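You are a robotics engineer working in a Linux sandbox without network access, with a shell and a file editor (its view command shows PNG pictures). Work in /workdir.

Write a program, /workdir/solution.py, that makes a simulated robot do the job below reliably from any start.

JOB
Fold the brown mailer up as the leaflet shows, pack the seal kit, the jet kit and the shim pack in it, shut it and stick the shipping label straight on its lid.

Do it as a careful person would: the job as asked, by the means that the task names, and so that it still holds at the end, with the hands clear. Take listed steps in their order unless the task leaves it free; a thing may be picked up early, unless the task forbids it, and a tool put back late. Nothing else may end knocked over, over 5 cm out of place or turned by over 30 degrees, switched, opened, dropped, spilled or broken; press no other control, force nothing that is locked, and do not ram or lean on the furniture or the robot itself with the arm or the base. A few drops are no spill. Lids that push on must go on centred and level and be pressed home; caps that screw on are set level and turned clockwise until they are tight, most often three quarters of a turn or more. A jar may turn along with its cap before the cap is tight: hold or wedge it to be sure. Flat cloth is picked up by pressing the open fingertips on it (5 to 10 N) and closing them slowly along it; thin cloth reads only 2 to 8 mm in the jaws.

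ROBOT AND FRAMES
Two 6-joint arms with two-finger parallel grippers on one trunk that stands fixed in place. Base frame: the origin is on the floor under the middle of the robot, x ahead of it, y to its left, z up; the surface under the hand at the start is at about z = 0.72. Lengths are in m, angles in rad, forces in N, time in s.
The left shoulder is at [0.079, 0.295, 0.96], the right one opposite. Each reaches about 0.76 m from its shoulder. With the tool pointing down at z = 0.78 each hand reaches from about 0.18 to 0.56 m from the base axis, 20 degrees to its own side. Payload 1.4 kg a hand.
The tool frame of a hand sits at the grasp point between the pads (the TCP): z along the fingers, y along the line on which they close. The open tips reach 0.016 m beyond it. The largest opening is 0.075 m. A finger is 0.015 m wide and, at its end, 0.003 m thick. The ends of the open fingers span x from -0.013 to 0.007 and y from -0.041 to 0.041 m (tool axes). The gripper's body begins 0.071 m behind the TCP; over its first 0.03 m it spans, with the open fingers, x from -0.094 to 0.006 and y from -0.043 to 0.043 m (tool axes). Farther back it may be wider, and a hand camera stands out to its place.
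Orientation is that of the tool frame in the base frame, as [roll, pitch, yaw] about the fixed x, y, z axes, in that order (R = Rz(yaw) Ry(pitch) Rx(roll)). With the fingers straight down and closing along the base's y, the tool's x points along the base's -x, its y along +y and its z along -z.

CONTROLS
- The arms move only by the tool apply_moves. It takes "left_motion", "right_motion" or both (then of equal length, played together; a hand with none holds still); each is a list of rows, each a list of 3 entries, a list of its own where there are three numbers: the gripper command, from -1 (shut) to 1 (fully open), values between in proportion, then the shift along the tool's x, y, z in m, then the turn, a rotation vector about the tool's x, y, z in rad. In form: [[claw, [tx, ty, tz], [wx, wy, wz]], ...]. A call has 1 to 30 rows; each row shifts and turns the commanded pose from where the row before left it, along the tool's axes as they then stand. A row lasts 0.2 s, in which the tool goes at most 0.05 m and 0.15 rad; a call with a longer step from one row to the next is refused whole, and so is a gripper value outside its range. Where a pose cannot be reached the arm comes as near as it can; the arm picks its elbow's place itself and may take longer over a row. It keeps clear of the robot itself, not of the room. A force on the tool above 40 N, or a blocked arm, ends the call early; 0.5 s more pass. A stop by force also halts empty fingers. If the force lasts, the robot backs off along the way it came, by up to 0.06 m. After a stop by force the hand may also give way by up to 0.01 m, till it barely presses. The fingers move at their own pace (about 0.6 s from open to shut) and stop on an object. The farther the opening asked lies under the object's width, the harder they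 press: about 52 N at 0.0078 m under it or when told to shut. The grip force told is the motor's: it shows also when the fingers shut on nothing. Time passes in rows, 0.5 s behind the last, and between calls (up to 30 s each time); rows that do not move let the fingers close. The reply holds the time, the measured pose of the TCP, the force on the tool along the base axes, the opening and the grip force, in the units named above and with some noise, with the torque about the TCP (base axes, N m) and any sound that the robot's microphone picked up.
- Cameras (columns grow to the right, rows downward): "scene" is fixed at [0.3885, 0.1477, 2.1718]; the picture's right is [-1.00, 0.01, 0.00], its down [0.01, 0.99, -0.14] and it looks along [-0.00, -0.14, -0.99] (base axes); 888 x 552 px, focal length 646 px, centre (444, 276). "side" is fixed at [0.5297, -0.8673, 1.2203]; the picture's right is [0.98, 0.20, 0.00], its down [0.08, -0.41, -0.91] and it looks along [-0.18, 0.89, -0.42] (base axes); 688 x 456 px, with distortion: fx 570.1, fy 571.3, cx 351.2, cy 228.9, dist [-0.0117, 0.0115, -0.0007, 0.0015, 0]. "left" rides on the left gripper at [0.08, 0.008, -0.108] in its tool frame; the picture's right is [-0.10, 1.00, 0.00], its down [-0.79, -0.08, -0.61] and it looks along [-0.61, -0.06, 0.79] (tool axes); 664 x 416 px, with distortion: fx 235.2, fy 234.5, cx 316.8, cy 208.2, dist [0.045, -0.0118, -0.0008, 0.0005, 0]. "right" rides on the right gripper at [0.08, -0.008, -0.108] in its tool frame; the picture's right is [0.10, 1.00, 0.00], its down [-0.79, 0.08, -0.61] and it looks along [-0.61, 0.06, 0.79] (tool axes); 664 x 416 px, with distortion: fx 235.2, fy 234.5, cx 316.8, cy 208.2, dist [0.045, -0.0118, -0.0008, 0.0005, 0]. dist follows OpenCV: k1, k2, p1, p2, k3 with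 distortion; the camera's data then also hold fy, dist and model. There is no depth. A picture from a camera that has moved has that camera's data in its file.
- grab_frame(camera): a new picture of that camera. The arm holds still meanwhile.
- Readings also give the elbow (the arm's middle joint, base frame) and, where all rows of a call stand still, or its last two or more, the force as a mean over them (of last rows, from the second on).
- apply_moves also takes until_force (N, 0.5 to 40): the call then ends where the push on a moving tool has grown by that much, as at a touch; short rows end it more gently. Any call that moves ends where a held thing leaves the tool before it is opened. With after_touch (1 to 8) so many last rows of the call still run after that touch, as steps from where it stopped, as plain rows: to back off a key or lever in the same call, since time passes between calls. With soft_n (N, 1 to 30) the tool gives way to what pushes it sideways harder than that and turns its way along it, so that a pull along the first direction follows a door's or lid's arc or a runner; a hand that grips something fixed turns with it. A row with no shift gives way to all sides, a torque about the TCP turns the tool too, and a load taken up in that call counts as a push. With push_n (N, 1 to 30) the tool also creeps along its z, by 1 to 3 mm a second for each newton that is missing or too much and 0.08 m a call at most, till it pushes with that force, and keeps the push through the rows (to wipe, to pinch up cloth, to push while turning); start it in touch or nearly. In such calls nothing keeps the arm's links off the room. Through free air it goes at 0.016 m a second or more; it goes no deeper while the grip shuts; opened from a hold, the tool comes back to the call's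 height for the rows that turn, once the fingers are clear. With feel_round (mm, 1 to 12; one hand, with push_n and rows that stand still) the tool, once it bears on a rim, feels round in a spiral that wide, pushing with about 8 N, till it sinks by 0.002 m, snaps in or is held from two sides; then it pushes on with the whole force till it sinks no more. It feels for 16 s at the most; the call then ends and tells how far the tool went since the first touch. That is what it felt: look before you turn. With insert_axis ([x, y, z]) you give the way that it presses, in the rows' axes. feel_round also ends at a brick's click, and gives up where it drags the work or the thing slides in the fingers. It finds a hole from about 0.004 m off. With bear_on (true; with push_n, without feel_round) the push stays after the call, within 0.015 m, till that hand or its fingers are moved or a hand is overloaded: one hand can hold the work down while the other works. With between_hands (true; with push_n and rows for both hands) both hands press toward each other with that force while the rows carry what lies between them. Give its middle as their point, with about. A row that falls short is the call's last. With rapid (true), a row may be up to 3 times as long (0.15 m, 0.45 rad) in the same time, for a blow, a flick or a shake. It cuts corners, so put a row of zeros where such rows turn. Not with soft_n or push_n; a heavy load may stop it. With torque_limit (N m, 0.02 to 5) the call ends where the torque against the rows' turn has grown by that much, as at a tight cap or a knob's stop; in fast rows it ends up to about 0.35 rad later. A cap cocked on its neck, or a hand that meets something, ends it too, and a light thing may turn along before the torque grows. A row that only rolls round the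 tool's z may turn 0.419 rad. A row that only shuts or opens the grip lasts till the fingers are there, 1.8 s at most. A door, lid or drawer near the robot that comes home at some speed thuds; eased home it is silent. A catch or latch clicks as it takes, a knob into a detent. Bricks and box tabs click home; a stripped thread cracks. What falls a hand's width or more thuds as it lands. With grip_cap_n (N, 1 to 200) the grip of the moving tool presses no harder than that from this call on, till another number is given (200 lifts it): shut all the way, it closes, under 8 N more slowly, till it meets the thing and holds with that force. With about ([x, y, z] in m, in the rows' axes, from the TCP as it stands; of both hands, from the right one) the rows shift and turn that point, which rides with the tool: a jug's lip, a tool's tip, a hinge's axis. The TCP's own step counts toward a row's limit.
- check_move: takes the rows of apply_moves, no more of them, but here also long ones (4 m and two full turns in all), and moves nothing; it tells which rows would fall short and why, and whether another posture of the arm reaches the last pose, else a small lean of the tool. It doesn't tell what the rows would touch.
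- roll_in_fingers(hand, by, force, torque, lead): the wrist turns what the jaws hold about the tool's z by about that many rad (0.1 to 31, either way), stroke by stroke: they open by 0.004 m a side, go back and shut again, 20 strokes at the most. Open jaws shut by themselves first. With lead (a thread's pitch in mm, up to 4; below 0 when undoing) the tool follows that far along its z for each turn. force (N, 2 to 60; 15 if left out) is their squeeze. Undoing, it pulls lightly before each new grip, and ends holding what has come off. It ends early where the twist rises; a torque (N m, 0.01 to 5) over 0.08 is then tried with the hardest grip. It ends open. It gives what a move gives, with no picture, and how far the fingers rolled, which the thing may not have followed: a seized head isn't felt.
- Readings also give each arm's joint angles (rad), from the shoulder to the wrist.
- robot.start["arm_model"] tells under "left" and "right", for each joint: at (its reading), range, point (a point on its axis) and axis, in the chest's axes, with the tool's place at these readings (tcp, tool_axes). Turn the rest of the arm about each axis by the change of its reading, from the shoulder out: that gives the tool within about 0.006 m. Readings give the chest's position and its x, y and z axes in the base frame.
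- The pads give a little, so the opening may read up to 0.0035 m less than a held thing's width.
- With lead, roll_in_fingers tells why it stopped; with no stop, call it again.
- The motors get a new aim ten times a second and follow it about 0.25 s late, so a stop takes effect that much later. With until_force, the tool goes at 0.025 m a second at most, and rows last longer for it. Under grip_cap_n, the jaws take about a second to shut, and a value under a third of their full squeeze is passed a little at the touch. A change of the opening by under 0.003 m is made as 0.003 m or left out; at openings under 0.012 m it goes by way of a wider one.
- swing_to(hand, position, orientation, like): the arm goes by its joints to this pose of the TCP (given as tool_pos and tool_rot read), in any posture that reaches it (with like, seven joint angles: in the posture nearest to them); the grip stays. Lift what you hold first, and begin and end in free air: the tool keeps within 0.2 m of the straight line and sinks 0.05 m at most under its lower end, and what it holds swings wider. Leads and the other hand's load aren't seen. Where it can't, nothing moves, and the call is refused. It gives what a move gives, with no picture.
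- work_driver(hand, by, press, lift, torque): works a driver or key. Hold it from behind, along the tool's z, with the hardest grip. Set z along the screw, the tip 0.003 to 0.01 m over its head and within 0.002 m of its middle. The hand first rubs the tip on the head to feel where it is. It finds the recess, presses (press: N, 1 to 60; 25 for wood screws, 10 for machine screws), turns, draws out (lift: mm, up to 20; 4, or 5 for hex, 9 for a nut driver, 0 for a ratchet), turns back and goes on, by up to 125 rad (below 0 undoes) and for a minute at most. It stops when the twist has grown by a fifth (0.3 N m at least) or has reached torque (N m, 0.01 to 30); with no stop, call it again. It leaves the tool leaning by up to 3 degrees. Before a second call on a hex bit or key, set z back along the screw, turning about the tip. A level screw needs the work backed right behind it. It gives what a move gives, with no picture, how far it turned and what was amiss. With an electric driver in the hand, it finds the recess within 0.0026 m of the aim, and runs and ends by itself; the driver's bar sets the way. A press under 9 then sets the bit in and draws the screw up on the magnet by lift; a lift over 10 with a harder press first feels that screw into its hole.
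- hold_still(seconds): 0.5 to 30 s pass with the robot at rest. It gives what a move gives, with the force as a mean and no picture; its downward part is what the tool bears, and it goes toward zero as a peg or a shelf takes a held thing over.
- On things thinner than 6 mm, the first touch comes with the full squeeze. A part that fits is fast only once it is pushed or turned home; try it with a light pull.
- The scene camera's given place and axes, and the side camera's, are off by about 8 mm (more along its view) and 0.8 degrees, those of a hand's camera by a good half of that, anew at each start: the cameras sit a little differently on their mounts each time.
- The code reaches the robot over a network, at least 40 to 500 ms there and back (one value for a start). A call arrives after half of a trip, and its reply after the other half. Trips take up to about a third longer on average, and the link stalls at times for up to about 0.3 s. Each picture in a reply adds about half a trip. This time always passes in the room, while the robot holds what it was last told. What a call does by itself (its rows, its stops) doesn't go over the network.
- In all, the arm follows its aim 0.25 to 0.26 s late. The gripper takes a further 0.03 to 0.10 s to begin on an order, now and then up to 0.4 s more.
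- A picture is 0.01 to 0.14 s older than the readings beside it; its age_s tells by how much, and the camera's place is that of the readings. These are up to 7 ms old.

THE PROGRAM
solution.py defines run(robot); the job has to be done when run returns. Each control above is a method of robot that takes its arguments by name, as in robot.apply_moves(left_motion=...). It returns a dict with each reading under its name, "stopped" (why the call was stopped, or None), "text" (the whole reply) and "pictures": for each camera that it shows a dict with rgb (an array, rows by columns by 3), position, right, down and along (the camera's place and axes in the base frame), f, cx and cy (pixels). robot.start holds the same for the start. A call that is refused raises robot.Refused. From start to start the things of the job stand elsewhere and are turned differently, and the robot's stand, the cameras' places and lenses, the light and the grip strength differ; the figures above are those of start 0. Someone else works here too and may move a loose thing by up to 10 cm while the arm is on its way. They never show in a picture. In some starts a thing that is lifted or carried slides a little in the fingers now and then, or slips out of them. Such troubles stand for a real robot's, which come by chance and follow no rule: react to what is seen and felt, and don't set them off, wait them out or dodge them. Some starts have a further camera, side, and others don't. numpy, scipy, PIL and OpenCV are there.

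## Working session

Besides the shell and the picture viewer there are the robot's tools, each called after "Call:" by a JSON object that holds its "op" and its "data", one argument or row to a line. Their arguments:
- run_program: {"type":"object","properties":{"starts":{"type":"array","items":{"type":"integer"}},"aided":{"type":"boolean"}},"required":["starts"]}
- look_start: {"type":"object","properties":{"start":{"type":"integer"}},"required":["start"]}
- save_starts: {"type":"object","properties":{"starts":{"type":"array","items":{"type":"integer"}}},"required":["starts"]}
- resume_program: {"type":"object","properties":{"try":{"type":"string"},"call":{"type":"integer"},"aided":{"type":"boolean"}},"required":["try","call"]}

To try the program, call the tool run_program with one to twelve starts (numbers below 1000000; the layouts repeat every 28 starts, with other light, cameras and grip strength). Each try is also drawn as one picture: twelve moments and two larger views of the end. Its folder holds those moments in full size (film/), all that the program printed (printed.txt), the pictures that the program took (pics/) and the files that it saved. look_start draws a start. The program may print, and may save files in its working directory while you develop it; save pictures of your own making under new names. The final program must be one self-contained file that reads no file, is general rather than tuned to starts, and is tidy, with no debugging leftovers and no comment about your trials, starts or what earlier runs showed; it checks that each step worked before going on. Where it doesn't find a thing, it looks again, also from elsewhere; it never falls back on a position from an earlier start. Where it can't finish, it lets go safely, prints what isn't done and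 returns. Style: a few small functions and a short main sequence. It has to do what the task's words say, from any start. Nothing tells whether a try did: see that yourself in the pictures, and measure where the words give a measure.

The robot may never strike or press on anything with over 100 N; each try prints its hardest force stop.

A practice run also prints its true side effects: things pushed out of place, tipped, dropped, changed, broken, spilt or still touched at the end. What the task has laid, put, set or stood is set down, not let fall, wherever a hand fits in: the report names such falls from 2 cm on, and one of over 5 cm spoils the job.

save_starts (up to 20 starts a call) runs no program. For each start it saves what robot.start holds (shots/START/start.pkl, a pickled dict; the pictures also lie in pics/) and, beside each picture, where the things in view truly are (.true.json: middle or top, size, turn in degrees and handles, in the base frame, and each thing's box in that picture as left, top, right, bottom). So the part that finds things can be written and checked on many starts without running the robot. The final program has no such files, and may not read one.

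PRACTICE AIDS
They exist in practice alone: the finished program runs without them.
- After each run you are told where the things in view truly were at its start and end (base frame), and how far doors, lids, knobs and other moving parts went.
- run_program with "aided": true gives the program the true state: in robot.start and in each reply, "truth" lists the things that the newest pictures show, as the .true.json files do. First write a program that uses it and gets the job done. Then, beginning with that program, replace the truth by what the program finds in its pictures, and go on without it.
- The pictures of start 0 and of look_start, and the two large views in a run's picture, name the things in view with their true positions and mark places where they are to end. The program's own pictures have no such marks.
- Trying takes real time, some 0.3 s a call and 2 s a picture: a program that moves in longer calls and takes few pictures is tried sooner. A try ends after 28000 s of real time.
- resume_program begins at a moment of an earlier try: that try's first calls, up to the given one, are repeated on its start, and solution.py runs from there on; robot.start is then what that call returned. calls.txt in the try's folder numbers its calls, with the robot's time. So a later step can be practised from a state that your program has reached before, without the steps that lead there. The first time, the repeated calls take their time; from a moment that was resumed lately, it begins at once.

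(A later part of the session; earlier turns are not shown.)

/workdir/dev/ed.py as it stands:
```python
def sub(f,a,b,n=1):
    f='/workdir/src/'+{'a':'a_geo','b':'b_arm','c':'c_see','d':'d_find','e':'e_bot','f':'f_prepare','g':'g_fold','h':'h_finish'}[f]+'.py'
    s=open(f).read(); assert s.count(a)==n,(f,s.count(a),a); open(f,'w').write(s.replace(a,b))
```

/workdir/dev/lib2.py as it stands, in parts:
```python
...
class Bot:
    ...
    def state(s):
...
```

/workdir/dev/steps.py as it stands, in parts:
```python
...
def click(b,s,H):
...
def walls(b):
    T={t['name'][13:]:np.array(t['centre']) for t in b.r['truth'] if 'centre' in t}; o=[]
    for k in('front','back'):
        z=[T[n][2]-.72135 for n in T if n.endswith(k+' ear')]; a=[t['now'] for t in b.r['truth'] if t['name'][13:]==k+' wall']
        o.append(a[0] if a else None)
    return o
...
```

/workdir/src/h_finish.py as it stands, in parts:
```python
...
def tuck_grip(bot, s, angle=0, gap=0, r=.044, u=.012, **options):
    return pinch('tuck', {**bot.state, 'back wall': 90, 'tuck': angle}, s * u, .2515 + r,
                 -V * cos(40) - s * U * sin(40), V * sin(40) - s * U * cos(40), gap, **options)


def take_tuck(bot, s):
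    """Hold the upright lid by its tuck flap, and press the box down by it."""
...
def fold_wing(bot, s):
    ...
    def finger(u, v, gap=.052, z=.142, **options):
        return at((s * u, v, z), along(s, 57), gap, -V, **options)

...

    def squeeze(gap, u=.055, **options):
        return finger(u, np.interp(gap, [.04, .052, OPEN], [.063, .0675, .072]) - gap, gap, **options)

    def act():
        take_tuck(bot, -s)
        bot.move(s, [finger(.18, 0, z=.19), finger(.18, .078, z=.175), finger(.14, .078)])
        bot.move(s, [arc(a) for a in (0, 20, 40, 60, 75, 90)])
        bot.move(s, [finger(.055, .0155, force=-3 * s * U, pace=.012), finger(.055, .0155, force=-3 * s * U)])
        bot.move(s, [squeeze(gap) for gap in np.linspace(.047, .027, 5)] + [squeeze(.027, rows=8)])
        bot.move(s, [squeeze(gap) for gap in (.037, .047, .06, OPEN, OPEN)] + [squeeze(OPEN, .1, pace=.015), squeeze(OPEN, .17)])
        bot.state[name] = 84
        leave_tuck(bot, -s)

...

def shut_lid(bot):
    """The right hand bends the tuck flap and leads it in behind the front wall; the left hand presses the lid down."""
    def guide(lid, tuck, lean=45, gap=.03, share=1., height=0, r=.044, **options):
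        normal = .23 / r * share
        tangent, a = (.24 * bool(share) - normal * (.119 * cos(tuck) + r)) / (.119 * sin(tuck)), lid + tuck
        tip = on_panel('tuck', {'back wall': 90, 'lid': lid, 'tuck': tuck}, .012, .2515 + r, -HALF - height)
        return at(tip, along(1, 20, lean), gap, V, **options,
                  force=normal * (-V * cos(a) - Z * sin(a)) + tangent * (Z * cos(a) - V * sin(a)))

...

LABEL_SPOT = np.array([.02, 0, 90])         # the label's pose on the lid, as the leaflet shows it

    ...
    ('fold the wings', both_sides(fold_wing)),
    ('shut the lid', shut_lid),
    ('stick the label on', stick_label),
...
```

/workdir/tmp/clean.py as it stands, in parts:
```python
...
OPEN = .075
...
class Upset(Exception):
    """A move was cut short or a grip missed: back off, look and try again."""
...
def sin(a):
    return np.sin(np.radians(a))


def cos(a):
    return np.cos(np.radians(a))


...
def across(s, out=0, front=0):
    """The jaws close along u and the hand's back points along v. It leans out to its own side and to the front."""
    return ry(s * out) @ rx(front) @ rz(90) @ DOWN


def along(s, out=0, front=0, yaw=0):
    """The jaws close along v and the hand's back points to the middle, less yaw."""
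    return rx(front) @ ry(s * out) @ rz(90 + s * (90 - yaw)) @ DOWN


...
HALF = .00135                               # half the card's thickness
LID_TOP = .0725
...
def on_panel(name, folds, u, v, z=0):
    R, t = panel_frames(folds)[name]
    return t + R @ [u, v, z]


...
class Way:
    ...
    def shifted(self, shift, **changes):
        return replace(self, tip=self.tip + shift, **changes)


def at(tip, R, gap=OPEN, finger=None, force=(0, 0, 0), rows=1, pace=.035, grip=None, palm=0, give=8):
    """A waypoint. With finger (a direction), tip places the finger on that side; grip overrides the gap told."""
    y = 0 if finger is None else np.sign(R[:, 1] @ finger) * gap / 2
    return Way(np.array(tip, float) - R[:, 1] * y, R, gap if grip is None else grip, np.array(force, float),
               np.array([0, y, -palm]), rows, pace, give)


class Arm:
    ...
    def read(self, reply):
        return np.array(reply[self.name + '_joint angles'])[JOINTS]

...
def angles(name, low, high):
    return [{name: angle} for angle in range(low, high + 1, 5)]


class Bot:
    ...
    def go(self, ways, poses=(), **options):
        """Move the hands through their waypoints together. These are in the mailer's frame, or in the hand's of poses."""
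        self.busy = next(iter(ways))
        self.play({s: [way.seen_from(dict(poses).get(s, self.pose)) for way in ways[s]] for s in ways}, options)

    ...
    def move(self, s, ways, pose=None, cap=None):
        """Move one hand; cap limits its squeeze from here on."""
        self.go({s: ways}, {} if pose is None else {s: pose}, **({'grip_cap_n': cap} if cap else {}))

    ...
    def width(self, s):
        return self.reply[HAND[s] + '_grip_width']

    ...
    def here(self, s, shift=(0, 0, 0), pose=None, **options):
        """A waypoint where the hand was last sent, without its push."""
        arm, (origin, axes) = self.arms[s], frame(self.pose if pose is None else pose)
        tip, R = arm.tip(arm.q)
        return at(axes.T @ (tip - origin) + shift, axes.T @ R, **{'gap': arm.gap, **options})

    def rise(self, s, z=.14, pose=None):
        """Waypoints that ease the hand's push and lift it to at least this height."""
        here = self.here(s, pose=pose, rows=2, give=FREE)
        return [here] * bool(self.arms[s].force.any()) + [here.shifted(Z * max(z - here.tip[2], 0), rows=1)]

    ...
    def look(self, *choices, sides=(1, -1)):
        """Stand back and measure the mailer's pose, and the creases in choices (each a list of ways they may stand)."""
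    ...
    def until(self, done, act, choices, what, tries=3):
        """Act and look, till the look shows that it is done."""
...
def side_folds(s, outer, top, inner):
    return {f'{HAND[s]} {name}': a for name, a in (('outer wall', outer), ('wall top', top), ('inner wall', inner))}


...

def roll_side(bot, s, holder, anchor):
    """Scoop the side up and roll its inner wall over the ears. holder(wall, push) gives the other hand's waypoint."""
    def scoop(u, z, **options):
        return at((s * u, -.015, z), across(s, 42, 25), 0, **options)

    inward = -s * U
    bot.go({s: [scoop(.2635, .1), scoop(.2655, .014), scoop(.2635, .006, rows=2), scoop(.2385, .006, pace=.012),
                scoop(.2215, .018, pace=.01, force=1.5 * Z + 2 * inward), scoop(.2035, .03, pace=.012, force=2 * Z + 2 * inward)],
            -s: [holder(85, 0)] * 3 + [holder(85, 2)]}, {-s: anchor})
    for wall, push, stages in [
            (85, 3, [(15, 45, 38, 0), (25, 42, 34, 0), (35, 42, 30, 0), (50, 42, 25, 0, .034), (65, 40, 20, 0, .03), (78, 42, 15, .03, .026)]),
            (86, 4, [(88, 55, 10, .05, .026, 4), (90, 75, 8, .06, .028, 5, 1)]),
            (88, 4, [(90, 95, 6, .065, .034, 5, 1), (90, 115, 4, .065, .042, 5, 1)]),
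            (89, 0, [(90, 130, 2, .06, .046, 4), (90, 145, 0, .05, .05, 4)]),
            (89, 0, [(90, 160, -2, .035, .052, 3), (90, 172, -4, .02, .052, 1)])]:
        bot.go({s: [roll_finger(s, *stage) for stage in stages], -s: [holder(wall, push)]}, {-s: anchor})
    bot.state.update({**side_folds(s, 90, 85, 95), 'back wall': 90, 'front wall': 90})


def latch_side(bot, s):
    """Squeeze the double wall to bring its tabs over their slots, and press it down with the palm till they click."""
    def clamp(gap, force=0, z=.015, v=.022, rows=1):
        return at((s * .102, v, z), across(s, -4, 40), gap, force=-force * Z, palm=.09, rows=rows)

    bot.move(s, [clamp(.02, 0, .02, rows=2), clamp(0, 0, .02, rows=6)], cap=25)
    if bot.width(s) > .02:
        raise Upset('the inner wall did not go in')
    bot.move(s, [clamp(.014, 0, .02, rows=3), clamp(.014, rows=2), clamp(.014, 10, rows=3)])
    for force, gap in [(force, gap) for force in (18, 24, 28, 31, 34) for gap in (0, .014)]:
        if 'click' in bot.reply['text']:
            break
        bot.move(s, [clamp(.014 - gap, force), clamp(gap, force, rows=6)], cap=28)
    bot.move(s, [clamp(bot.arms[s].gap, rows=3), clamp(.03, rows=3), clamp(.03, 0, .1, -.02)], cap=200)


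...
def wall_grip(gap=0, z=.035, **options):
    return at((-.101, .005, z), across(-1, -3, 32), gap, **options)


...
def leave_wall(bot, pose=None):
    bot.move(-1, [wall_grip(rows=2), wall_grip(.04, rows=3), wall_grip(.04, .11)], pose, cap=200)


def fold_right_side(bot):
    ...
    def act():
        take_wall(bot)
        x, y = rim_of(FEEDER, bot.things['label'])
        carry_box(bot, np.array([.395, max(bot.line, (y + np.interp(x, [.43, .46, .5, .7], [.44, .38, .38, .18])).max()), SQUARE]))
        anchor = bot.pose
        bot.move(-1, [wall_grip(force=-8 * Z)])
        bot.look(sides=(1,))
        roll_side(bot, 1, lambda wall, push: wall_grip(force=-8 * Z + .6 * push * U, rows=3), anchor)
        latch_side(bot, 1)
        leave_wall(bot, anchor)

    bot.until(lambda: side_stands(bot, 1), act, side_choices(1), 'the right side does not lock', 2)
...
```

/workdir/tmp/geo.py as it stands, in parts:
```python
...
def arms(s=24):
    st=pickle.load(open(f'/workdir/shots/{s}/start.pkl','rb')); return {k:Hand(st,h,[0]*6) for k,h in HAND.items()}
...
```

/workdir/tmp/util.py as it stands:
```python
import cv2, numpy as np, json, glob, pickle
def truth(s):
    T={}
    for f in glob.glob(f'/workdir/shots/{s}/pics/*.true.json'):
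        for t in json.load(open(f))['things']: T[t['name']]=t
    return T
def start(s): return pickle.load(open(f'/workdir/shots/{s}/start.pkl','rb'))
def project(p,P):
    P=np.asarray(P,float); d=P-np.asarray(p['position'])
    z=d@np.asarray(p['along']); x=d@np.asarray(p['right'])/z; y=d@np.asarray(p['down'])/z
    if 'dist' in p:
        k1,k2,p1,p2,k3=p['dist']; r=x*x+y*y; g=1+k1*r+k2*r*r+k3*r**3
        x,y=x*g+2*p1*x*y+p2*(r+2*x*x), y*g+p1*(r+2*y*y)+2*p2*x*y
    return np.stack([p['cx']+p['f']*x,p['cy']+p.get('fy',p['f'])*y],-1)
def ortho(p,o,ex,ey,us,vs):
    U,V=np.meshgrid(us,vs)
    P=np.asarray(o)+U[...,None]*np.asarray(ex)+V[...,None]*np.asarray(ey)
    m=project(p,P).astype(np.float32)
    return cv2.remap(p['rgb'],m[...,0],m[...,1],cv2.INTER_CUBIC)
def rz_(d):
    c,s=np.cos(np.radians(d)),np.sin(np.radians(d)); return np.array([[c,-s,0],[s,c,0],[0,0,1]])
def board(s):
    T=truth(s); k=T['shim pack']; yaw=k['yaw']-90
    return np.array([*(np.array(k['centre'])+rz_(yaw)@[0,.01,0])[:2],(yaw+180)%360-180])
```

```bash
cd /workdir; cat dev/ed.py; cat > /tmp/x.py <<'EOF'
from ed import sub
sub('g', '''def latch_side(bot, s):
    """Squeeze the double wall to bring its tabs over their slots, and press it down with the palm till they click."""
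    def clamp(gap, force=0, z=.015, v=.022, rows=1):
        return at((s * .102, v, z), across(s, -4, 40), gap, force=-force * Z, palm=.09, rows=rows)

    bot.move(s, [clamp(.02, 0, .02, rows=2), clamp(0, 0, .02, rows=6)], cap=25)
    if bot.width(s) > .02:
        raise Upset('the inner wall did not go in')
    bot.move(s, [clamp(.014, 0, .02, rows=3), clamp(.014, rows=2), clamp(.014, 10, rows=3)])
    for force, gap in [(force, gap) for force in (18, 24, 28, 31, 34) for gap in (0, .014)]:
        if 'click' in bot.reply['text']:
            break
        bot.move(s, [clamp(.014 - gap, force), clamp(gap, force, rows=6)], cap=28)
    bot.move(s, [clamp(bot.arms[s].gap, rows=3), clamp(.03, rows=3), clamp(.03, 0, .1, -.02)], cap=200)
''', '''def latch_side(bot, s):
    """Squeeze the double wall to bring its tabs over their slots, and press it down with the palm till they click."""
    bot.move(s, [clamp(s, .014, 0, .02, rows=3), clamp(s, .014, rows=2), clamp(s, .014, 10, rows=3)])
    for force, gap in [(force, gap) for force in (18, 24, 28, 31, 34) for gap in (0, .014)]:
        if 'click' in bot.reply['text']:
            break
        bot.move(s, [clamp(s, .014 - gap, force), clamp(s, gap, force, rows=6)], cap=28)
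    bot.move(s, [clamp(s, bot.arms[s].gap, rows=3), clamp(s, .03, rows=3), clamp(s, .03, 0, .1, -.02)], cap=200)
''')
sub('g', '''def roll_side(bot, s, holder, anchor):''', '''def clamp(s, gap, force=0, z=.015, v=.022, **options):
    return at((s * .102, v, z), across(s, -4, 40), gap, force=-force * Z, palm=.09, **options)


def roll_side(bot, s, holder, anchor):''')
sub('g', '''    bot.state.update({**side_folds(s, 90, 85, 95), 'back wall': 90, 'front wall': 90})
''', '''    bot.state.update({**side_folds(s, 90, 85, 95), 'back wall': 90, 'front wall': 90})
    bot.move(s, [clamp(s, .02, 0, .02, rows=2), clamp(s, 0, 0, .02, rows=6)], cap=25)
    if bot.width(s) > .02:
        raise Upset('the inner wall did not go in')
''')
sub('g', '''        latch_side(bot, 1)
        leave_wall(bot, anchor)
''', '''        nearer = V * min(0, -bot.state['y'])  # an arm that is stretched out cannot press hard
        bot.move(-1, [wall_grip(force=-2 * Z)], anchor)
        bot.state['y'], anchor = bot.state['y'] + nearer[1], anchor + nearer
        bot.go({s: [way, replace(way, rows=3)] for s, way in
                ((1, clamp(1, 0, 0, .02, pace=.012)), (-1, wall_grip(force=-2 * Z, pace=.012)))}, {-1: anchor})
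        bot.move(-1, [wall_grip(force=-8 * Z)], anchor)
        latch_side(bot, 1)
        leave_wall(bot, anchor)
''')
sub('h', '''    def squeeze(gap, u=.055, **options):
        return finger(u, np.interp(gap, [.04, .052, OPEN], [.063, .0675, .072]) - gap, gap, **options)
''', '''    def squeeze(gap, u=.055, **options):
        return finger(u, np.interp(gap, [.04, .052, OPEN], [.063, .0675, .074]) - gap, gap, **options)
''')
sub('h', '''[squeeze(OPEN, .1, pace=.015), squeeze(OPEN, .17)])''', '''[squeeze(OPEN, .08, z=.195, pace=.015), squeeze(OPEN, .17, z=.195)])''')
old = open('/workdir/src/h_finish.py').read()
a, b = old.index('def shut_lid(bot):'), old.index('LABEL_SPOT =')
new = '''def on_tuck(lid, tuck, r=.046, bend=0., lean=45, gap=0, height=0, **options):
    """A right finger on the tuck flap, r from its crease. It loads the lid's crease with bend (N m)."""
    normal, a = np.interp(tuck, [55, 100], [0, .23]) / r, lid + tuck
    tangent = (bend - normal * (.119 * cos(tuck) + r)) / (.119 * sin(tuck))
    tip = on_panel('tuck', {'back wall': 90, 'lid': lid, 'tuck': tuck}, .012, .2515 + r, -HALF - height)
    return at(tip, along(1, 20, lean), gap, V, **options,
              force=normal * (-V * cos(a) - Z * sin(a)) + tangent * (Z * cos(a) - V * sin(a)))


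def on_lid_back(lid, force=0, height=0, **options):
    return at(on_panel('lid', {'back wall': 90, 'lid': lid}, -.015, .1666, -HALF) + height * Z, along(-1, 45, -8), 0,
              force=-force * (Z + .3 * V * cos(lid)), **options)


def bend_tuck(bot):
    """Turn the tuck flap over and let go, so that it stays half folded."""
    def act():
        take_tuck(bot, 1)
        bot.state['tuck'] = 53
        bot.move(1, [tuck_grip(bot, 1, a, force=-4 * Z) for a in np.linspace(0, 75, 6)])
        bot.move(1, [on_tuck(2, 82, .044, .24, 72, .016, rows=2), on_tuck(5, 96, .044, .24, 58, .03)])
        bot.move(1, [on_tuck(0, 70, .044, .1, 55, .03, pace=.012), on_tuck(0, 50, .05, 0, 45, .03), on_tuck(0, 50, .1, 0, 45, .03)])

    bot.until(lambda: bot.state['tuck'] > 40, act, [angles('tuck', 0, 70), angles('lid', -10, 20)], 'the tuck flap does not fold')


def lower_lid(bot):
    """Push on the tuck flap beside its crease, till the lid is half down and its wings are inside the walls."""
    lid, tuck = bot.state['lid'], min(bot.state['tuck'], 55)
    over = on_tuck(lid, tuck, .02, lean=28, height=.04)
    bot.move(1, bot.rise(1, over.tip[2] + .02) + [over.shifted(.02 * Z), over, replace(over, rows=2),
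                                                  on_tuck(lid, tuck, .02, lean=28, height=.002, pace=.01)])
    bot.move(1, [on_tuck(a, 75, .02, .3, 30 + a / 3, pace=.008) for a in [*np.linspace(min(lid + 4, 47), 47, 4), 47]])
    bot.state.update({'lid': 45, 'tuck': 75})
    bot.look(angles('lid', 0, 55), sides=(-1,))
    bot.state['tuck'] = 55
    if bot.state['lid'] < 36:
        raise Upset('the lid does not go down')


def shut_lid(bot):
    """The right hand leads the tuck flap in behind the front wall while the left hand presses the lid down."""
    def front(height=0, force=0, **options):
        return at((.035, -.035, LID_TOP + height), along(1, 25, 20), 0, force=-force * Z, **options)

    def act():
        lower_lid(bot)
        bot.move(-1, [on_lid_back(45, rows=3).shifted((-.12, .02, .08)), on_lid_back(45, 0, .04), on_lid_back(45, 0, .008, pace=.015),
                      on_lid_back(48, 6, pace=.006)])
        bot.move(1, [on_tuck(45, 55, .02, rows=2), on_tuck(45, 55, .025, height=.015), on_tuck(45, 55, height=.015, rows=2),
                     on_tuck(45, 55, rows=2)])
        bot.move(1, [on_tuck(lid, tuck, bend=.1, pace=.008) for lid, tuck in ((46, 70), (47, 85), (48, 100), (49, 114), (49, 114))])
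        bot.go({1: [on_tuck(58, 113, bend=.2, rows=3), on_tuck(68, 110, bend=.2, rows=3)],
                -1: [on_lid_back(58, 8, rows=3), on_lid_back(68, 9, rows=3)]})
        bot.go({1: [bot.here(1, (0, -.015, .01), rows=2), bot.here(1, (.02, -.03, .06), rows=3)],
                -1: [on_lid_back(75, 12, rows=2), on_lid_back(90, 16, rows=6)]})
        bot.state.update({'lid': 90, 'tuck': 90, 'left wing': 90, 'right wing': 90})
        bot.move(1, [front(.05), front(.005, pace=.012), front(0, 12, rows=4), front(rows=2), front(.08)])
        bot.move(-1, [on_lid_back(90, rows=2), on_lid_back(90, 0, .08)])

    choices = [[{'lid': lid, 'tuck': 55} for lid in range(0, 91, 5)] + [{'lid': lid, 'tuck': 95} for lid in range(70, 91, 5)]]
    bot.until(lambda: bot.state['lid'] > 84 and bot.state['tuck'] > 75, act, choices, 'the lid does not stay shut', 4)


'''
open('/workdir/src/h_finish.py', 'w').write(old[:a] + new + old[b:])
sub('h', '''    ('shut the lid', shut_lid),''', '''    ('crease the tuck flap', bend_tuck),
    ('shut the lid', shut_lid),''')
EOF
cd dev; PYTHONPATH=. python /tmp/x.py; cd ..; dev/build "OPT.update()"; cat dev/mock2.py | head -90
```

```text
def sub(f,a,b,n=1):
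    f='/workdir/src/'+{'a':'a_geo','b':'b_arm','c':'c_see','d':'d_find','e':'e_bot','f':'f_prepare','g':'g_fold','h':'h_finish'}[f]+'.py'
    s=open(f).read(); assert s.count(a)==n,(f,s.count(a),a); open(f,'w').write(s.replace(a,b))
"""dry run of src/*.py with ideal perception: reach and clearances.  usage: mock2.py starts [first step] [flags]"""
import sys, os, glob, traceback, io, contextlib, collections
sys.path[:0]=['/workdir/tmp','/workdir/dev']
os.environ['OMP_NUM_THREADS']='1'; os.environ['OPENBLAS_NUM_THREADS']='1'
import numpy as np, cv2
import util
X0F=[(0,1),(0,1),(0,0),(0,0),(0,0),(0,0),(1,0),(2,0),(2,0),(2,0),(3,0),(4,0)]
X=np.load('/workdir/tmp/caps.npy')
def caps(arm,q,w):
    p,Rt,P,A=arm.chain(q); c5=p+Rt@[-.044,0,-.1663]
    F5=np.c_[A[4],np.cross(A[5],A[4]),A[5]]; F4=np.c_[A[4],A[3],np.cross(A[4],A[3])]
    e=(P[3]-P[2]); e-=A[3]*(e@A[3]); e/=np.linalg.norm(e); F3=np.c_[e,A[3],np.cross(e,A[3])]
    e=(P[2]-P[1]); e-=A[3]*(e@A[3]); e/=np.linalg.norm(e); F2=np.c_[e,A[3],np.cross(e,A[3])]
    ce=P[2]+A[3]*((P[3]-P[2])@A[3]); Fr=[(Rt,p),(F5,c5),(F4,c5),(F3,P[3]),(F2,ce)]
    a=[];b=[];r=[]
    for (f,m),v in zip(X0F,X):
        R,p=Fr[f]
        for s in((1,-1) if m else (1,)):
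            o=np.array([0,w/2*m,0]); k=np.array([1,s,1]); a.append(p+R@((v[:3]+o)*k)); b.append(p+R@((v[3:6]+o)*k)); r.append(v[6])
    return np.array(a),np.array(b),np.array(r)
def segd(a,b):
    p,d1=a[0][:,None],(a[1]-a[0])[:,None]; q,d2=b[0][None],(b[1]-b[0])[None]; r=p-q
    A=(d1*d1).sum(-1); E=(d2*d2).sum(-1); F=(d2*r).sum(-1); C=(d1*r).sum(-1); B=(d1*d2).sum(-1)
    s=np.clip((B*F-C*E)/(A*E-B*B+1e-12),0,1); t=np.clip((B*s+F)/E,0,1); s=np.clip((B*t-C)/A,0,1)
    return np.linalg.norm(r+s[...,None]*d1-t[...,None]*d2,axis=-1)-a[2][:,None]-b[2][None]
def slab(c):
    t=np.linspace(0,1,9)[:,None,None]; P=c[0]+(c[1]-c[0])*t; dx=P[...,0]-.15; dz=P[...,2]-.82
    return (np.where((dx<0)&(dz<0),np.maximum(dx,dz),np.hypot(np.maximum(dx,0),np.maximum(dz,0))).min(0)-c[2])[:-1]
def box(x,y,h,d=.012):
    g=[np.linspace(a,b,max(2,int((b-a)/d)+1)) for a,b in(x,y,h)]; P=np.stack(np.meshgrid(*g),-1).reshape(-1,3)
    return P[np.any([(P[:,i]==g[i][0])|(P[:,i]==g[i][-1]) for i in range(3)],0)]*[1,1,-1]
RIG={'body':np.r_[box((-.094,.006),(-.043,.043),(.087,.11)),box((-.075,-.015),(-.03,.03),(.11,.16))],'cam':np.r_[box((.068,.098),(-.022,.022),(.122,.152)),box((-.01,.07),(-.01,.01),(.135,.15))]}
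_H={}
def hand(w):
    w=round(w,3)
    if w not in _H:
        o={'tip':[],'fing':[]}
        for h in np.arange(0,.086,.005):
            t=np.interp(h,[0,.025,.07],[.003,.007,.023]); x0=np.interp(h,[0,.055,.072,.085],[-.008,-.062,-.105,-.105])
            for x in np.linspace(x0,.004,int((.004-x0)/.008)+2):
                for y in(w/2,min(w/2+t,.046)): o['tip' if h<.026 else 'fing']+=[(x,y,-h),(x,-y,-h)]
        _H[w]={**{k:np.array(v) for k,v in o.items()},**RIG}
    return _H[w]
def cloud(arm,q,w):
    p,R=arm.tip(q); out={k:p+P@R.T for k,P in hand(w).items()}
    A,B,r=caps(arm,q+arm.offset,w); out['wrist']=np.concatenate([A[8:13]+(B[8:13]-A[8:13])*t for t in np.linspace(0,1,7)])
    return out
def pdist(P,R,t,O):
    Q=(P-t)@R; O=O[:,:2]; E=np.roll(O,-1,0)-O
    D=Q[:,None,:2]-O[None]; s=np.clip((D*E).sum(-1)/(E*E).sum(-1),0,1); d=np.linalg.norm(D-s[...,None]*E,axis=-1).min(1)
    c=E[:,0]*D[...,1]-E[:,1]*D[...,0]; ins=(c>=0).all(1)|(c<=0).all(1)
    return np.hypot(np.where(ins,0,d),Q[:,2])-.00135
ab=lambda n:''.join(w[0] for w in n.split()) if ' ' in n else n
class Any(float):
    __lt__=__gt__=lambda s,o:True
    def __sub__(s,o): return 0
    def __add__(s,o): return .02
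LINES=[f'{os.path.basename(f)[0]}{i+1}' for f in sorted(glob.glob('/workdir/src/*.py')) for i,_ in enumerate(open(f))]
def mock(n,card=False,show=None,hook=None,setup=False):
    g={'__name__':'sol'}; exec(compile(''.join(open(f).read() for f in sorted(glob.glob('/workdir/src/*.py'))),'sol','exec'),g)
    st=util.start(n); T=util.truth(n); rz,place=g['rz'],g['place']; warn=collections.OrderedDict(); cur=['']
    lab=T['shipping label']; W={'board':util.board(n),'label':np.array([*lab['centre'][:2],(lab['yaw']+180)%180-90])}
    rel={k:np.array([*(rz(-W['board'][2])@(np.array([*T[k]['centre'][:2],0])-[*W['board'][:2],0]))[:2],T[k]['yaw']-W['board'][2]]) for k in g['KITS']}
    packed={}
    class Robot:
        class Refused(Exception): pass
        start=st; t=0; n=0; pics=0
        def rep(m):
            r=dict(st,stopped=None,text='')
            for a in bot.arms.values(): r[a.name+'_joint angles']=np.insert(a.q,2,0)
            return r
        def apply_moves(m,**k):
            m.t+=.2*len(k.get('left_motion') or k.get('right_motion'))+.8; m.n+=1
            for h in('left','right'):
                for row in k.get(h+'_motion') or []: assert np.linalg.norm(row[1])<=.05 and np.linalg.norm(row[2])<=.15 and -1<=row[0]<=1,row
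            return m.rep()
        def swing_to(m,**k): return m.rep()
        def check_move(m,**k): m.n+=1; return m.rep()
        def grab_frame(m,camera): m.t+=.4; m.pics+=1; return st
        def hold_still(m,seconds): m.t+=seconds; return m.rep()
    robot=Robot(); Bot=g['Bot']; bot=Bot(robot); realview=bot.view(); V=g['View']
    Bot.width=lambda b,s:Any(b.arms[s].gap)
    def view(b,s=None): robot.grab_frame(''); return realview
    Bot.view=view
    m=T['brown mailer']; pose0=np.array([*m['centre'][:2],m['yaw']])
    g['search']=lambda *a,**k:(pose0,1); g['mount_shift']=lambda v:np.zeros(3); g['fit']=lambda v,state,*a:(state,[99]); g['track']=lambda v,state,*a:state
    def board(): 
        if 'board' in bot.things: W['board']=bot.things['board']
        return W['board']
    g['find_board']=g['board_under_kits']=lambda *a:board()
```

```bash
cd /workdir; cat dev/mockall; timeout 560 dev/mockall 2>&1 | cut -c1-220 | head -50
```

```text
#!/bin/bash
cd /workdir; (python dev/mock2.py "*range(14)" $@ > tmp/m1.txt & python dev/mock2.py "*range(14,28)" $@ > tmp/m2.txt; wait); cat tmp/m1.txt tmp/m2.txt | awk '/^start/{s=$2; t=t" "s $3; next}{print s, $0}END{print t}' | cut -c1-400 | sort -k2,2n -k3,3 -s
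 0:t=799 1:t=788 2:t=795 3:t=796 4:t=793 5:t=792 6:t=801 7:t=802 8:t=798 9:t=804 10:t=796 11:t=781 12:t=797 13:t=802 14:t=793 15:t=801 16:t=813 17:t=797 18:t=780 19:t=797 20:t=797 21:t=795 22:t=799 23:t=808 24:t=796 25:t
23:   2 drag:f162 slab 33 -1 10/12 7
25:   6 overfold_front_wall:g181 arms 12 4/5 8 5
0:   6 overfold_front_wall:g185 arms 12 3/10 8 5
1:   6 overfold_front_wall:g185 arms 11 3/10 8 5
3:   6 overfold_front_wall:g185 arms 11 3/10 8 5
6:   6 overfold_front_wall:g185 arms 11 3/10 8 5
7:   6 overfold_front_wall:g185 arms 10 3/10 8 5
13:   6 overfold_front_wall:g185 arms 11 3/10 8 5
15:   6 overfold_front_wall:g185 arms 11 3/10 8 5
17:   6 overfold_front_wall:g185 arms 11 3/10 8 5
21:   6 overfold_front_wall:g185 arms 11 3/10 8 5
24:   6 overfold_front_wall:g185 arms 11 3/10 8 5
25:   6 overfold_front_wall:g185 arms 9 2/10 8 5
2:   9 roll_side:g252 board 6 -1 body 16/25
10:   9 roll_side:g252 board 5 -1 fing 16/25
13:   9 roll_side:g252 board 6 -1 body 16/25
16:   9 roll_side:g252 board 4 -1 fing 16/25
18:   9 roll_side:g252 board 6 -1 body 16/25
23:   9 roll_side:g252 board 3 -1 fing 16/25
27:   9 roll_side:g252 board 8 -1 fing 16/25
8:   16 peel_label:h211 slab 33 1 19/37 9
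19:   16 peel_label:h211 slab 31 1 19/37 9
23:   16 stick_label:h246 arms 10 4/31 5 1
23:   16 stick_label:h250 arms 4 2/6 8 12
```

Call:
{"op": "run_program", "data": {
  "starts": [0,2,4,5,7,8,10,13,18,23,24,25],
  "aided": true
}}

```text
start 0: the program ran to its end; ended at 39 s after 26 calls; force stops 0; side effects: none; picture: runs/081_start0/film.png
truly, at the start (base frame, m): brown mailer middle [0.291, -0.089, 0.721], turned -71.0 degrees; seal kit middle [0.451, 0.237, 0.74], turned 26.0 degrees; brown mailer inside top [0.295, -0.088, 0.723], turned -71.0 degrees; jet kit middle [0.381, 0.382, 0.74], turned 26.0 degrees; shim pack middle [0.416, 0.31, 0.74], turned 26.0 degrees; shipping label middle [0.422, -0.358, 0.795], turned -113.0 degrees; parts order board middle [0.425, 0.314, 0.734], turned -64.0 degrees; brown mailer back wall middle [0.384, -0.058, 0.721], turned to -0.0 degrees (shut 90.0, open 0.0); brown mailer right outer wall middle [0.336, -0.221, 0.721], turned to 0.0 degrees (shut 90.0, open 0.0); brown mailer front wall middle [0.2, -0.12, 0.721], turned to 0.0 degrees (shut 90.0, open 0.0); brown mailer left inner wall middle [0.222, 0.116, 0.721], turned to 0.0 degrees (shut 90.0, open 0.0); brown mailer right back ear middle [0.423, -0.179, 0.721], turned to 0.0 degrees (shut 90.0, open 0.0); brown mailer left back ear middle [0.341, 0.063, 0.721], turned to 0.0 degrees (shut 90.0, open 0.0); brown mailer right front ear middle [0.242, -0.241, 0.721], turned to -0.0 degrees (shut 90.0, open 0.0); brown mailer right wall top middle [0.349, -0.257, 0.721], turned to 0.0 degrees (shut 90.0, open 0.0); brown mailer left wall top middle [0.234, 0.079, 0.721], turned to 0.0 degrees (shut 90.0, open 0.0)
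truly, at the end (base frame, m): brown mailer middle [0.291, -0.089, 0.721], turned -71.0 degrees; seal kit middle [0.451, 0.237, 0.74], turned 26.0 degrees; brown mailer inside top [0.295, -0.088, 0.723], turned -71.0 degrees; jet kit middle [0.381, 0.382, 0.74], turned 26.0 degrees; shim pack middle [0.416, 0.31, 0.74], turned 26.0 degrees; shipping label middle [0.422, -0.358, 0.795], turned -113.0 degrees; brown mailer right wall top middle [0.349, -0.257, 0.721], turned to 0.0 degrees (shut 90.0, open 0.0); brown mailer right inner wall middle [0.361, -0.294, 0.721], turned to 0.0 degrees (shut 90.0, open 0.0); brown mailer right outer wall middle [0.336, -0.221, 0.721], turned to 0.0 degrees (shut 90.0, open 0.0); label feeder middle [0.457, -0.373, 0.757], turned -113.0 degrees; brown mailer right front ear middle [0.242, -0.241, 0.721], turned to -0.0 degrees (shut 90.0, open 0.0); parts order board middle [0.425, 0.314, 0.734], turned -64.0 degrees; brown mailer right back ear middle [0.423, -0.179, 0.721], turned to 0.0 degrees (shut 90.0, open 0.0); brown mailer left inner wall middle [0.222, 0.116, 0.721], turned to 0.0 degrees (shut 90.0, open 0.0); brown mailer front wall middle [0.2, -0.12, 0.721], turned to 0.0 degrees (shut 90.0, open 0.0); brown mailer left back ear middle [0.341, 0.063, 0.721], turned to 0.0 degrees (shut 90.0, open 0.0)
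truly, parts that move: brown mailer back wall turns from 90 (shut) to 0 (open) degrees: -0 at the start, -0 to -0 on the way, -0 at the end; brown mailer right outer wall turns from 90 (shut) to 0 (open) degrees: 0 at the start, 0 to 0 on the way, 0 at the end; brown mailer front wall turns from 90 (shut) to 0 (open) degrees: 0 at the start, 0 to 0 on the way, 0 at the end; brown mailer left inner wall turns from 90 (shut) to 0 (open) degrees: 0 at the start, 0 to 0 on the way, 0 at the end; brown mailer right back ear turns from 90 (shut) to 0 (open) degrees: 0 at the start, 0 to 0 on the way, 0 at the end; brown mailer left back ear turns from 90 (shut) to 0 (open) degrees: 0 at the start, 0 to 0 on the way, 0 at the end; brown mailer right front ear turns from 90 (shut) to 0 (open) degrees: -0 at the start, -0 to -0 on the way, -0 at the end; brown mailer right wall top turns from 90 (shut) to 0 (open) degrees: 0 at the start, 0 to 0 on the way, 0 at the end
FAILED step 0 the board is not to be seen 22 30

start 2: the program ran to its end; ended at 889 s after 435 calls; force stops 0; side effects: post board was pushed out of place; picture: runs/081_start2/film.png
truly, at the start (base frame, m): brown mailer middle [0.417, -0.135, 0.721], turned -58.0 degrees; seal kit middle [0.543, 0.308, 0.74], turned -117.0 degrees; brown mailer inside top [0.421, -0.133, 0.723], turned -58.0 degrees; jet kit middle [0.685, 0.235, 0.74], turned -117.0 degrees; shim pack middle [0.614, 0.272, 0.74], turned -117.0 degrees; shipping label middle [0.53, -0.442, 0.795], turned -83.0 degrees; brown mailer front wall middle [0.335, -0.186, 0.721], turned to 0.0 degrees (shut 90.0, open 0.0); brown mailer left front ear middle [0.269, -0.076, 0.721], turned to -0.0 degrees (shut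 90.0, open 0.0); brown mailer right front ear middle [0.402, -0.294, 0.721], turned to -0.0 degrees (shut 90.0, open 0.0); brown mailer left outer wall middle [0.344, -0.017, 0.721], turned to 0.0 degrees (shut 90.0, open 0.0); brown mailer right outer wall middle [0.49, -0.253, 0.721], turned to 0.0 degrees (shut 90.0, open 0.0); brown mailer back wall middle [0.5, -0.084, 0.721], turned to -0.0 degrees (shut 90.0, open 0.0); brown mailer left wall top middle [0.324, 0.017, 0.721], turned to 0.0 degrees (shut 90.0, open 0.0); brown mailer right wall top middle [0.51, -0.287, 0.721], turned to 0.0 degrees (shut 90.0, open 0.0); brown mailer left back ear middle [0.432, 0.024, 0.721], turned to 0.0 degrees (shut 90.0, open 0.0); brown mailer right back ear middle [0.565, -0.194, 0.721], turned to 0.0 degrees (shut 90.0, open 0.0)
truly, at the end (base frame, m): brown mailer middle [0.425, -0.001, 0.721], turned -92.0 degrees; seal kit middle [0.419, -0.054, 0.731], turned 178.0 degrees; brown mailer inside top [0.429, -0.001, 0.723], turned -92.0 degrees; jet kit middle [0.422, 0.058, 0.731], turned 178.0 degrees; shim pack middle [0.419, 0.003, 0.731], turned 178.0 degrees; shipping label middle [0.53, -0.442, 0.795], turned -83.0 degrees; brown mailer left lid wing middle [0.453, 0.094, 0.848], turned to 81.7 degrees (shut 90.0, open 0.0); brown mailer right lid wing middle [0.447, -0.098, 0.848], turned to 81.1 degrees (shut 90.0, open 0.0); brown mailer left wall top middle [0.429, 0.099, 0.793], turned to 88.2 degrees (shut 90.0, open 0.0); brown mailer right wall top middle [0.422, -0.101, 0.792], turned to 92.3 degrees (shut 90.0, open 0.0); parts order board middle [0.481, 0.351, 0.734], turned 151.0 degrees; brown mailer left outer wall middle [0.429, 0.102,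 0.757], turned to 89.6 degrees (shut 90.0, open 0.0); brown mailer right outer wall middle [0.422, -0.105, 0.757], turned to 89.6 degrees (shut 90.0, open 0.0); brown mailer left front ear middle [0.395, 0.1, 0.756], turned to 89.5 degrees (shut 90.0, open 0.0); brown mailer left inner wall middle [0.429, 0.095, 0.758], turned to 91.2 degrees (shut 90.0, open 0.0); brown mailer left back ear middle [0.462, 0.098, 0.755], turned to 89.6 degrees (shut 90.0, open 0.0)
truly, parts that move: brown mailer front wall turns from 90 (shut) to 0 (open) degrees: 0 at the start, 0 to 161.9 on the way, 89.5 at the end; brown mailer left front ear turns from 90 (shut) to 0 (open) degrees: -0 at the start, -78.9 to 165.7 on the way, 89.5 at the end; brown mailer right front ear turns from 90 (shut) to 0 (open) degrees: -0 at the start, -78.9 to 165.5 on the way, 89.5 at the end; brown mailer left outer wall turns from 90 (shut) to 0 (open) degrees: 0 at the start, -0.2 to 90.5 on the way, 89.6 at the end; brown mailer right outer wall turns from 90 (shut) to 0 (open) degrees: 0 at the start, -2.3 to 90.4 on the way, 89.6 at the end; brown mailer back wall turns from 90 (shut) to 0 (open) degrees: -0 at the start, -0.1 to 92.2 on the way, 90.9 at the end; brown mailer left wall top turns from 90 (shut) to 0 (open) degrees: 0 at the start, -0.3 to 89 on the way, 88.2 at the end; brown mailer right wall top turns from 90 (shut) to 0 (open) degrees: 0 at the start, -0.2 to 93.4 on the way, 92.3 at the end
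FAILED step 15 the lid does not stay shut 431 880

start 4: the program ran to its end; ended at 916 s after 443 calls; force stops 1, the hardest at 40 N; side effects: post board was pushed out of place; picture: runs/081_start4/film.png
truly, at the start (base frame, m): brown mailer middle [0.396, -0.194, 0.721], turned -73.0 degrees; seal kit middle [0.586, 0.313, 0.74], turned -169.0 degrees; brown mailer inside top [0.4, -0.193, 0.723], turned -73.0 degrees; jet kit middle [0.618, 0.156, 0.74], turned -169.0 degrees; shim pack middle [0.602, 0.235, 0.74], turned -169.0 degrees; shipping label middle [0.556, -0.417, 0.795], turned -73.0 degrees; brown mailer left front ear middle [0.267, -0.101, 0.721], turned to -0.0 degrees (shut 90.0, open 0.0); brown mailer front wall middle [0.304, -0.223, 0.721], turned to 0.0 degrees (shut 90.0, open 0.0); brown mailer left outer wall middle [0.355, -0.061, 0.721], turned to 0.0 degrees (shut 90.0, open 0.0); brown mailer left wall top middle [0.343, -0.024, 0.721], turned to 0.0 degrees (shut 90.0, open 0.0); brown mailer left inner wall middle [0.331, 0.012, 0.721], turned to 0.0 degrees (shut 90.0, open 0.0); brown mailer left back ear middle [0.449, -0.044, 0.721], turned to 0.0 degrees (shut 90.0, open 0.0); brown mailer back wall middle [0.489, -0.165, 0.721], turned to -0.0 degrees (shut 90.0, open 0.0); brown mailer right front ear middle [0.343, -0.344, 0.721], turned to -0.0 degrees (shut 90.0, open 0.0); brown mailer right outer wall middle [0.438, -0.327, 0.721], turned to 0.0 degrees (shut 90.0, open 0.0); brown mailer right wall top middle [0.45, -0.364, 0.721], turned to 0.0 degrees (shut 90.0, open 0.0)
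truly, at the end (base frame, m): brown mailer middle [0.401, -0.006, 0.721], turned -92.0 degrees; seal kit middle [0.394, -0.059, 0.731], turned 177.0 degrees; brown mailer inside top [0.405, -0.006, 0.723], turned -92.0 degrees; jet kit middle [0.399, 0.054, 0.731], turned 178.0 degrees; shim pack middle [0.396, 0.0, 0.731], turned 177.0 degrees; shipping label middle [0.556, -0.417, 0.795], turned -73.0 degrees; brown mailer right lid wing middle [0.423, -0.103, 0.848], turned to 80.6 degrees (shut 90.0, open 0.0); brown mailer left lid wing middle [0.43, 0.089, 0.848], turned to 81.5 degrees (shut 90.0, open 0.0); brown mailer left wall top middle [0.405, 0.094, 0.793], turned to 82.9 degrees (shut 90.0, open 0.0); brown mailer right wall top middle [0.397, -0.106, 0.793], turned to 84.8 degrees (shut 90.0, open 0.0); parts order board middle [0.459, 0.361, 0.734], turned 144.0 degrees; brown mailer left outer wall middle [0.405, 0.097, 0.757], turned to 89.7 degrees (shut 90.0, open 0.0); brown mailer right outer wall middle [0.397, -0.11, 0.757], turned to 89.6 degrees (shut 90.0, open 0.0); brown mailer left front ear middle [0.371, 0.095, 0.756], turned to 89.6 degrees (shut 90.0, open 0.0); brown mailer left inner wall middle [0.405, 0.09, 0.758], turned to 96.5 degrees (shut 90.0, open 0.0); brown mailer right inner wall middle [0.397, -0.102, 0.758], turned to 94.5 degrees (shut 90.0, open 0.0)
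truly, parts that move: brown mailer left front ear turns from 90 (shut) to 0 (open) degrees: -0 at the start, -78.9 to 165.7 on the way, 89.6 at the end; brown mailer front wall turns from 90 (shut) to 0 (open) degrees: 0 at the start, 0 to 161.8 on the way, 89.5 at the end; brown mailer left outer wall turns from 90 (shut) to 0 (open) degrees: 0 at the start, -0.8 to 90.4 on the way, 89.7 at the end; brown mailer left wall top turns from 90 (shut) to 0 (open) degrees: 0 at the start, -0.2 to 84.6 on the way, 82.9 at the end; brown mailer left inner wall turns from 90 (shut) to 0 (open) degrees: 0 at the start, 0 to 135.9 on the way, 96.5 at the end; brown mailer left back ear turns from 90 (shut) to 0 (open) degrees: 0 at the start, 0 to 172 on the way, 89.6 at the end; brown mailer back wall turns from 90 (shut) to 0 (open) degrees: -0 at the start, -0 to 92.2 on the way, 91 at the end; brown mailer right front ear turns from 90 (shut) to 0 (open) degrees: -0 at the start, -78.9 to 166.2 on the way, 89.6 at the end
FAILED step 15 the lid does not stay shut 439 907

start 5: the program ran to its end; ended at 593 s after 277 calls; force stops 1, the hardest at 48 N; side effects: none; picture: runs/081_start5/film.png
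truly, at the start (base frame, m): brown mailer middle [0.316, 0.015, 0.721], turned -119.0 degrees; seal kit middle [0.464, 0.433, 0.74], turned -145.0 degrees; brown mailer inside top [0.319, 0.013, 0.723], turned -119.0 degrees; jet kit middle [0.556, 0.302, 0.74], turned -145.0 degrees; shim pack middle [0.51, 0.368, 0.74], turned -145.0 degrees; shipping label middle [0.434, -0.404, 0.795], turned -83.0 degrees; brown mailer right outer wall middle [0.249, -0.107, 0.721], turned to 0.0 degrees (shut 90.0, open 0.0); brown mailer right front ear middle [0.17, -0.05, 0.721], turned to -0.0 degrees (shut 90.0, open 0.0); brown mailer front wall middle [0.231, 0.062, 0.721], turned to 0.0 degrees (shut 90.0, open 0.0); brown mailer right wall top middle [0.23, -0.141, 0.721], turned to 0.0 degrees (shut 90.0, open 0.0); brown mailer right back ear middle [0.338, -0.143, 0.721], turned to 0.0 degrees (shut 90.0, open 0.0); brown mailer back wall middle [0.401, -0.032, 0.721], turned to -0.0 degrees (shut 90.0, open 0.0); brown mailer right inner wall middle [0.211, -0.174, 0.721], turned to 0.0 degrees (shut 90.0, open 0.0); brown mailer left outer wall middle [0.383, 0.136, 0.721], turned to 0.0 degrees (shut 90.0, open 0.0); brown mailer left front ear middle [0.294, 0.173, 0.721], turned to -0.0 degrees (shut 90.0, open 0.0); brown mailer right lid wing middle [0.427, -0.182, 0.721], turned to 0.0 degrees (shut 90.0, open 0.0)
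truly, at the end (base frame, m): brown mailer middle [0.387, -0.023, 0.722], turned -94.0 degrees; seal kit middle [0.445, 0.467, 0.74], turned -146.0 degrees; brown mailer inside top [0.391, -0.023, 0.723], turned -94.0 degrees; jet kit middle [0.536, 0.335, 0.74], turned -146.0 degrees; shim pack middle [0.49, 0.401, 0.74], turned -146.0 degrees; shipping label middle [0.434, -0.404, 0.795], turned -83.0 degrees; brown mailer left inner wall middle [0.399, 0.135, 0.769], turned to 72.7 degrees (shut 90.0, open 0.0); brown mailer right inner wall middle [0.372, -0.236, 0.736], turned to 22.9 degrees (shut 90.0, open 0.0); brown mailer left wall top middle [0.4, 0.152, 0.737], turned to 39.4 degrees (shut 90.0, open 0.0); label feeder middle [0.472, -0.399, 0.757], turned -83.0 degrees; brown mailer right wall top middle [0.374, -0.2, 0.722], turned to 0.7 degrees (shut 90.0, open 0.0); brown mailer left front ear middle [0.362, 0.08, 0.755], turned to 87.9 degrees (shut 90.0, open 0.0); brown mailer left outer wall middle [0.397, 0.115, 0.728], turned to 10.6 degrees (shut 90.0, open 0.0); brown mailer right lid wing middle [0.542, -0.153, 0.804], turned to 0.1 degrees (shut 90.0, open 0.0); brown mailer right back ear middle [0.45, -0.129, 0.764], turned to 88.0 degrees (shut 90.0, open 0.0); brown mailer left back ear middle [0.465, 0.071, 0.764], turned to 91.2 degrees (shut 90.0, open 0.0)
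truly, parts that move: brown mailer right outer wall turns from 90 (shut) to 0 (open) degrees: 0 at the start, -2.4 to 0.8 on the way, 0.2 at the end; brown mailer right front ear turns from 90 (shut) to 0 (open) degrees: -0 at the start, -78.9 to 166 on the way, 87.7 at the end; brown mailer front wall turns from 90 (shut) to 0 (open) degrees: 0 at the start, 0 to 162 on the way, 91.9 at the end; brown mailer right wall top turns from 90 (shut) to 0 (open) degrees: 0 at the start, -0.3 to 6.1 on the way, 0.7 at the end; brown mailer right back ear turns from 90 (shut) to 0 (open) degrees: 0 at the start, 0 to 172 on the way, 88 at the end; brown mailer back wall turns from 90 (shut) to 0 (open) degrees: -0 at the start, -0 to 92.2 on the way, 90.3 at the end; brown mailer right inner wall turns from 90 (shut) to 0 (open) degrees: 0 at the start, 0 to 55 on the way, 22.9 at the end; brown mailer left outer wall turns from 90 (shut) to 0 (open) degrees: 0 at the start, -0.1 to 90.4 on the way, 10.6 at the end
FAILED step 9 the left side does not lock 273 583

start 7: the program ran to its end; ended at 125 s after 58 calls; force stops 0; side effects: post board was pushed out of place; picture: runs/081_start7/film.png
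truly, at the start (base frame, m): brown mailer middle [0.37, 0.054, 0.721], turned -71.0 degrees; seal kit middle [0.654, 0.45, 0.74], turned 119.0 degrees; brown mailer inside top [0.373, 0.055, 0.723], turned -71.0 degrees; jet kit middle [0.513, 0.373, 0.74], turned 119.0 degrees; shim pack middle [0.584, 0.411, 0.74], turned 119.0 degrees; shipping label middle [0.517, -0.283, 0.795], turned -112.0 degrees; label feeder middle [0.552, -0.297, 0.757], turned -112.0 degrees; brown mailer right inner wall middle [0.44, -0.151, 0.721], turned to 0.0 degrees (shut 90.0, open 0.0); brown mailer right wall top middle [0.428, -0.114, 0.721], turned to 0.0 degrees (shut 90.0, open 0.0); brown mailer left inner wall middle [0.299, 0.258, 0.721], turned to 0.0 degrees (shut 90.0, open 0.0); brown mailer right front ear middle [0.321, -0.098, 0.721], turned to -0.0 degrees (shut 90.0, open 0.0); brown mailer right outer wall middle [0.415, -0.078, 0.721], turned to 0.0 degrees (shut 90.0, open 0.0); brown mailer left wall top middle [0.312, 0.222, 0.721], turned to 0.0 degrees (shut 90.0, open 0.0)
truly, at the end (base frame, m): brown mailer middle [0.37, 0.054, 0.721], turned -71.0 degrees; seal kit middle [0.556, 0.452, 0.74], turned 90.0 degrees; brown mailer inside top [0.373, 0.055, 0.723], turned -71.0 degrees; jet kit middle [0.395, 0.45, 0.74], turned 91.0 degrees; shim pack middle [0.476, 0.452, 0.74], turned 90.0 degrees; shipping label middle [0.517, -0.283, 0.795], turned -112.0 degrees; brown mailer left front ear middle [0.238, 0.143, 0.721], turned to -0.0 degrees (shut 90.0, open 0.0); brown mailer right front ear middle [0.321, -0.098, 0.721], turned to -0.0 degrees (shut 90.0, open 0.0); brown mailer left outer wall middle [0.324, 0.185, 0.721], turned to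 0.0 degrees (shut 90.0, open 0.0); brown mailer front wall middle [0.278, 0.022, 0.721], turned to 0.0 degrees (shut 90.0, open 0.0); brown mailer left wall top middle [0.312, 0.222, 0.721], turned to 0.0 degrees (shut 90.0, open 0.0); brown mailer left inner wall middle [0.299, 0.258, 0.721], turned to 0.0 degrees (shut 90.0, open 0.0); brown mailer right outer wall middle [0.415, -0.078, 0.721], turned to 0.0 degrees (shut 90.0, open 0.0); brown mailer right wall top middle [0.428, -0.114, 0.721], turned to 0.0 degrees (shut 90.0, open 0.0); brown mailer left back ear middle [0.419, 0.206, 0.721], turned to 0.0 degrees (shut 90.0, open 0.0); brown mailer right inner wall middle [0.44, -0.151, 0.721], turned to 0.0 degrees (shut 90.0, open 0.0)
truly, parts that move: brown mailer right inner wall turns from 90 (shut) to 0 (open) degrees: 0 at the start, 0 to 0 on the way, 0 at the end; brown mailer right wall top turns from 90 (shut) to 0 (open) degrees: 0 at the start, 0 to 0 on the way, 0 at the end; brown mailer left inner wall turns from 90 (shut) to 0 (open) degrees: 0 at the start, 0 to 0 on the way, 0 at the end; brown mailer right front ear turns from 90 (shut) to 0 (open) degrees: -0 at the start, -0 to -0 on the way, -0 at the end; brown mailer right outer wall turns from 90 (shut) to 0 (open) degrees: 0 at the start, 0 to 0 on the way, 0 at the end; brown mailer left wall top turns from 90 (shut) to 0 (open) degrees: 0 at the start, 0 to 0 on the way, 0 at the end; brown mailer left outer wall turns from 90 (shut) to 0 (open) degrees: 0 at the start, 0 to 0 on the way, 0 at the end; brown mailer left back ear turns from 90 (shut) to 0 (open) degrees: 0 at the start, 0 to 0 on the way, 0 at the end
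FAILED step 1 the board does not move 54 115

start 8: the program ran to its end; ended at 899 s after 401 calls; force stops 0; side effects: post board was pushed out of place; post label is still touched; picture: runs/081_start8/film.png
truly, at the start (base frame, m): brown mailer middle [0.299, -0.051, 0.721], turned -68.0 degrees; seal kit middle [0.547, 0.222, 0.74], turned 38.0 degrees; brown mailer inside top [0.303, -0.05, 0.723], turned -68.0 degrees; jet kit middle [0.449, 0.348, 0.74], turned 38.0 degrees; shim pack middle [0.498, 0.285, 0.74], turned 38.0 degrees; shipping label middle [0.458, -0.409, 0.795], turned -65.0 degrees; brown mailer right outer wall middle [0.351, -0.18, 0.721], turned to 0.0 degrees (shut 90.0, open 0.0); brown mailer front wall middle [0.209, -0.087, 0.721], turned to 0.0 degrees (shut 90.0, open 0.0); brown mailer right front ear middle [0.258, -0.205, 0.721], turned to -0.0 degrees (shut 90.0, open 0.0); brown mailer right wall top middle [0.366, -0.216, 0.721], turned to 0.0 degrees (shut 90.0, open 0.0); brown mailer right back ear middle [0.436, -0.133, 0.721], turned to 0.0 degrees (shut 90.0, open 0.0); brown mailer back wall middle [0.389, -0.014, 0.721], turned to -0.0 degrees (shut 90.0, open 0.0); brown mailer right inner wall middle [0.38, -0.251, 0.721], turned to 0.0 degrees (shut 90.0, open 0.0); brown mailer left outer wall middle [0.247, 0.078, 0.721], turned to 0.0 degrees (shut 90.0, open 0.0); brown mailer left front ear middle [0.162, 0.031, 0.721], turned to -0.0 degrees (shut 90.0, open 0.0); brown mailer right lid wing middle [0.522, -0.088, 0.721], turned to 0.0 degrees (shut 90.0, open 0.0)
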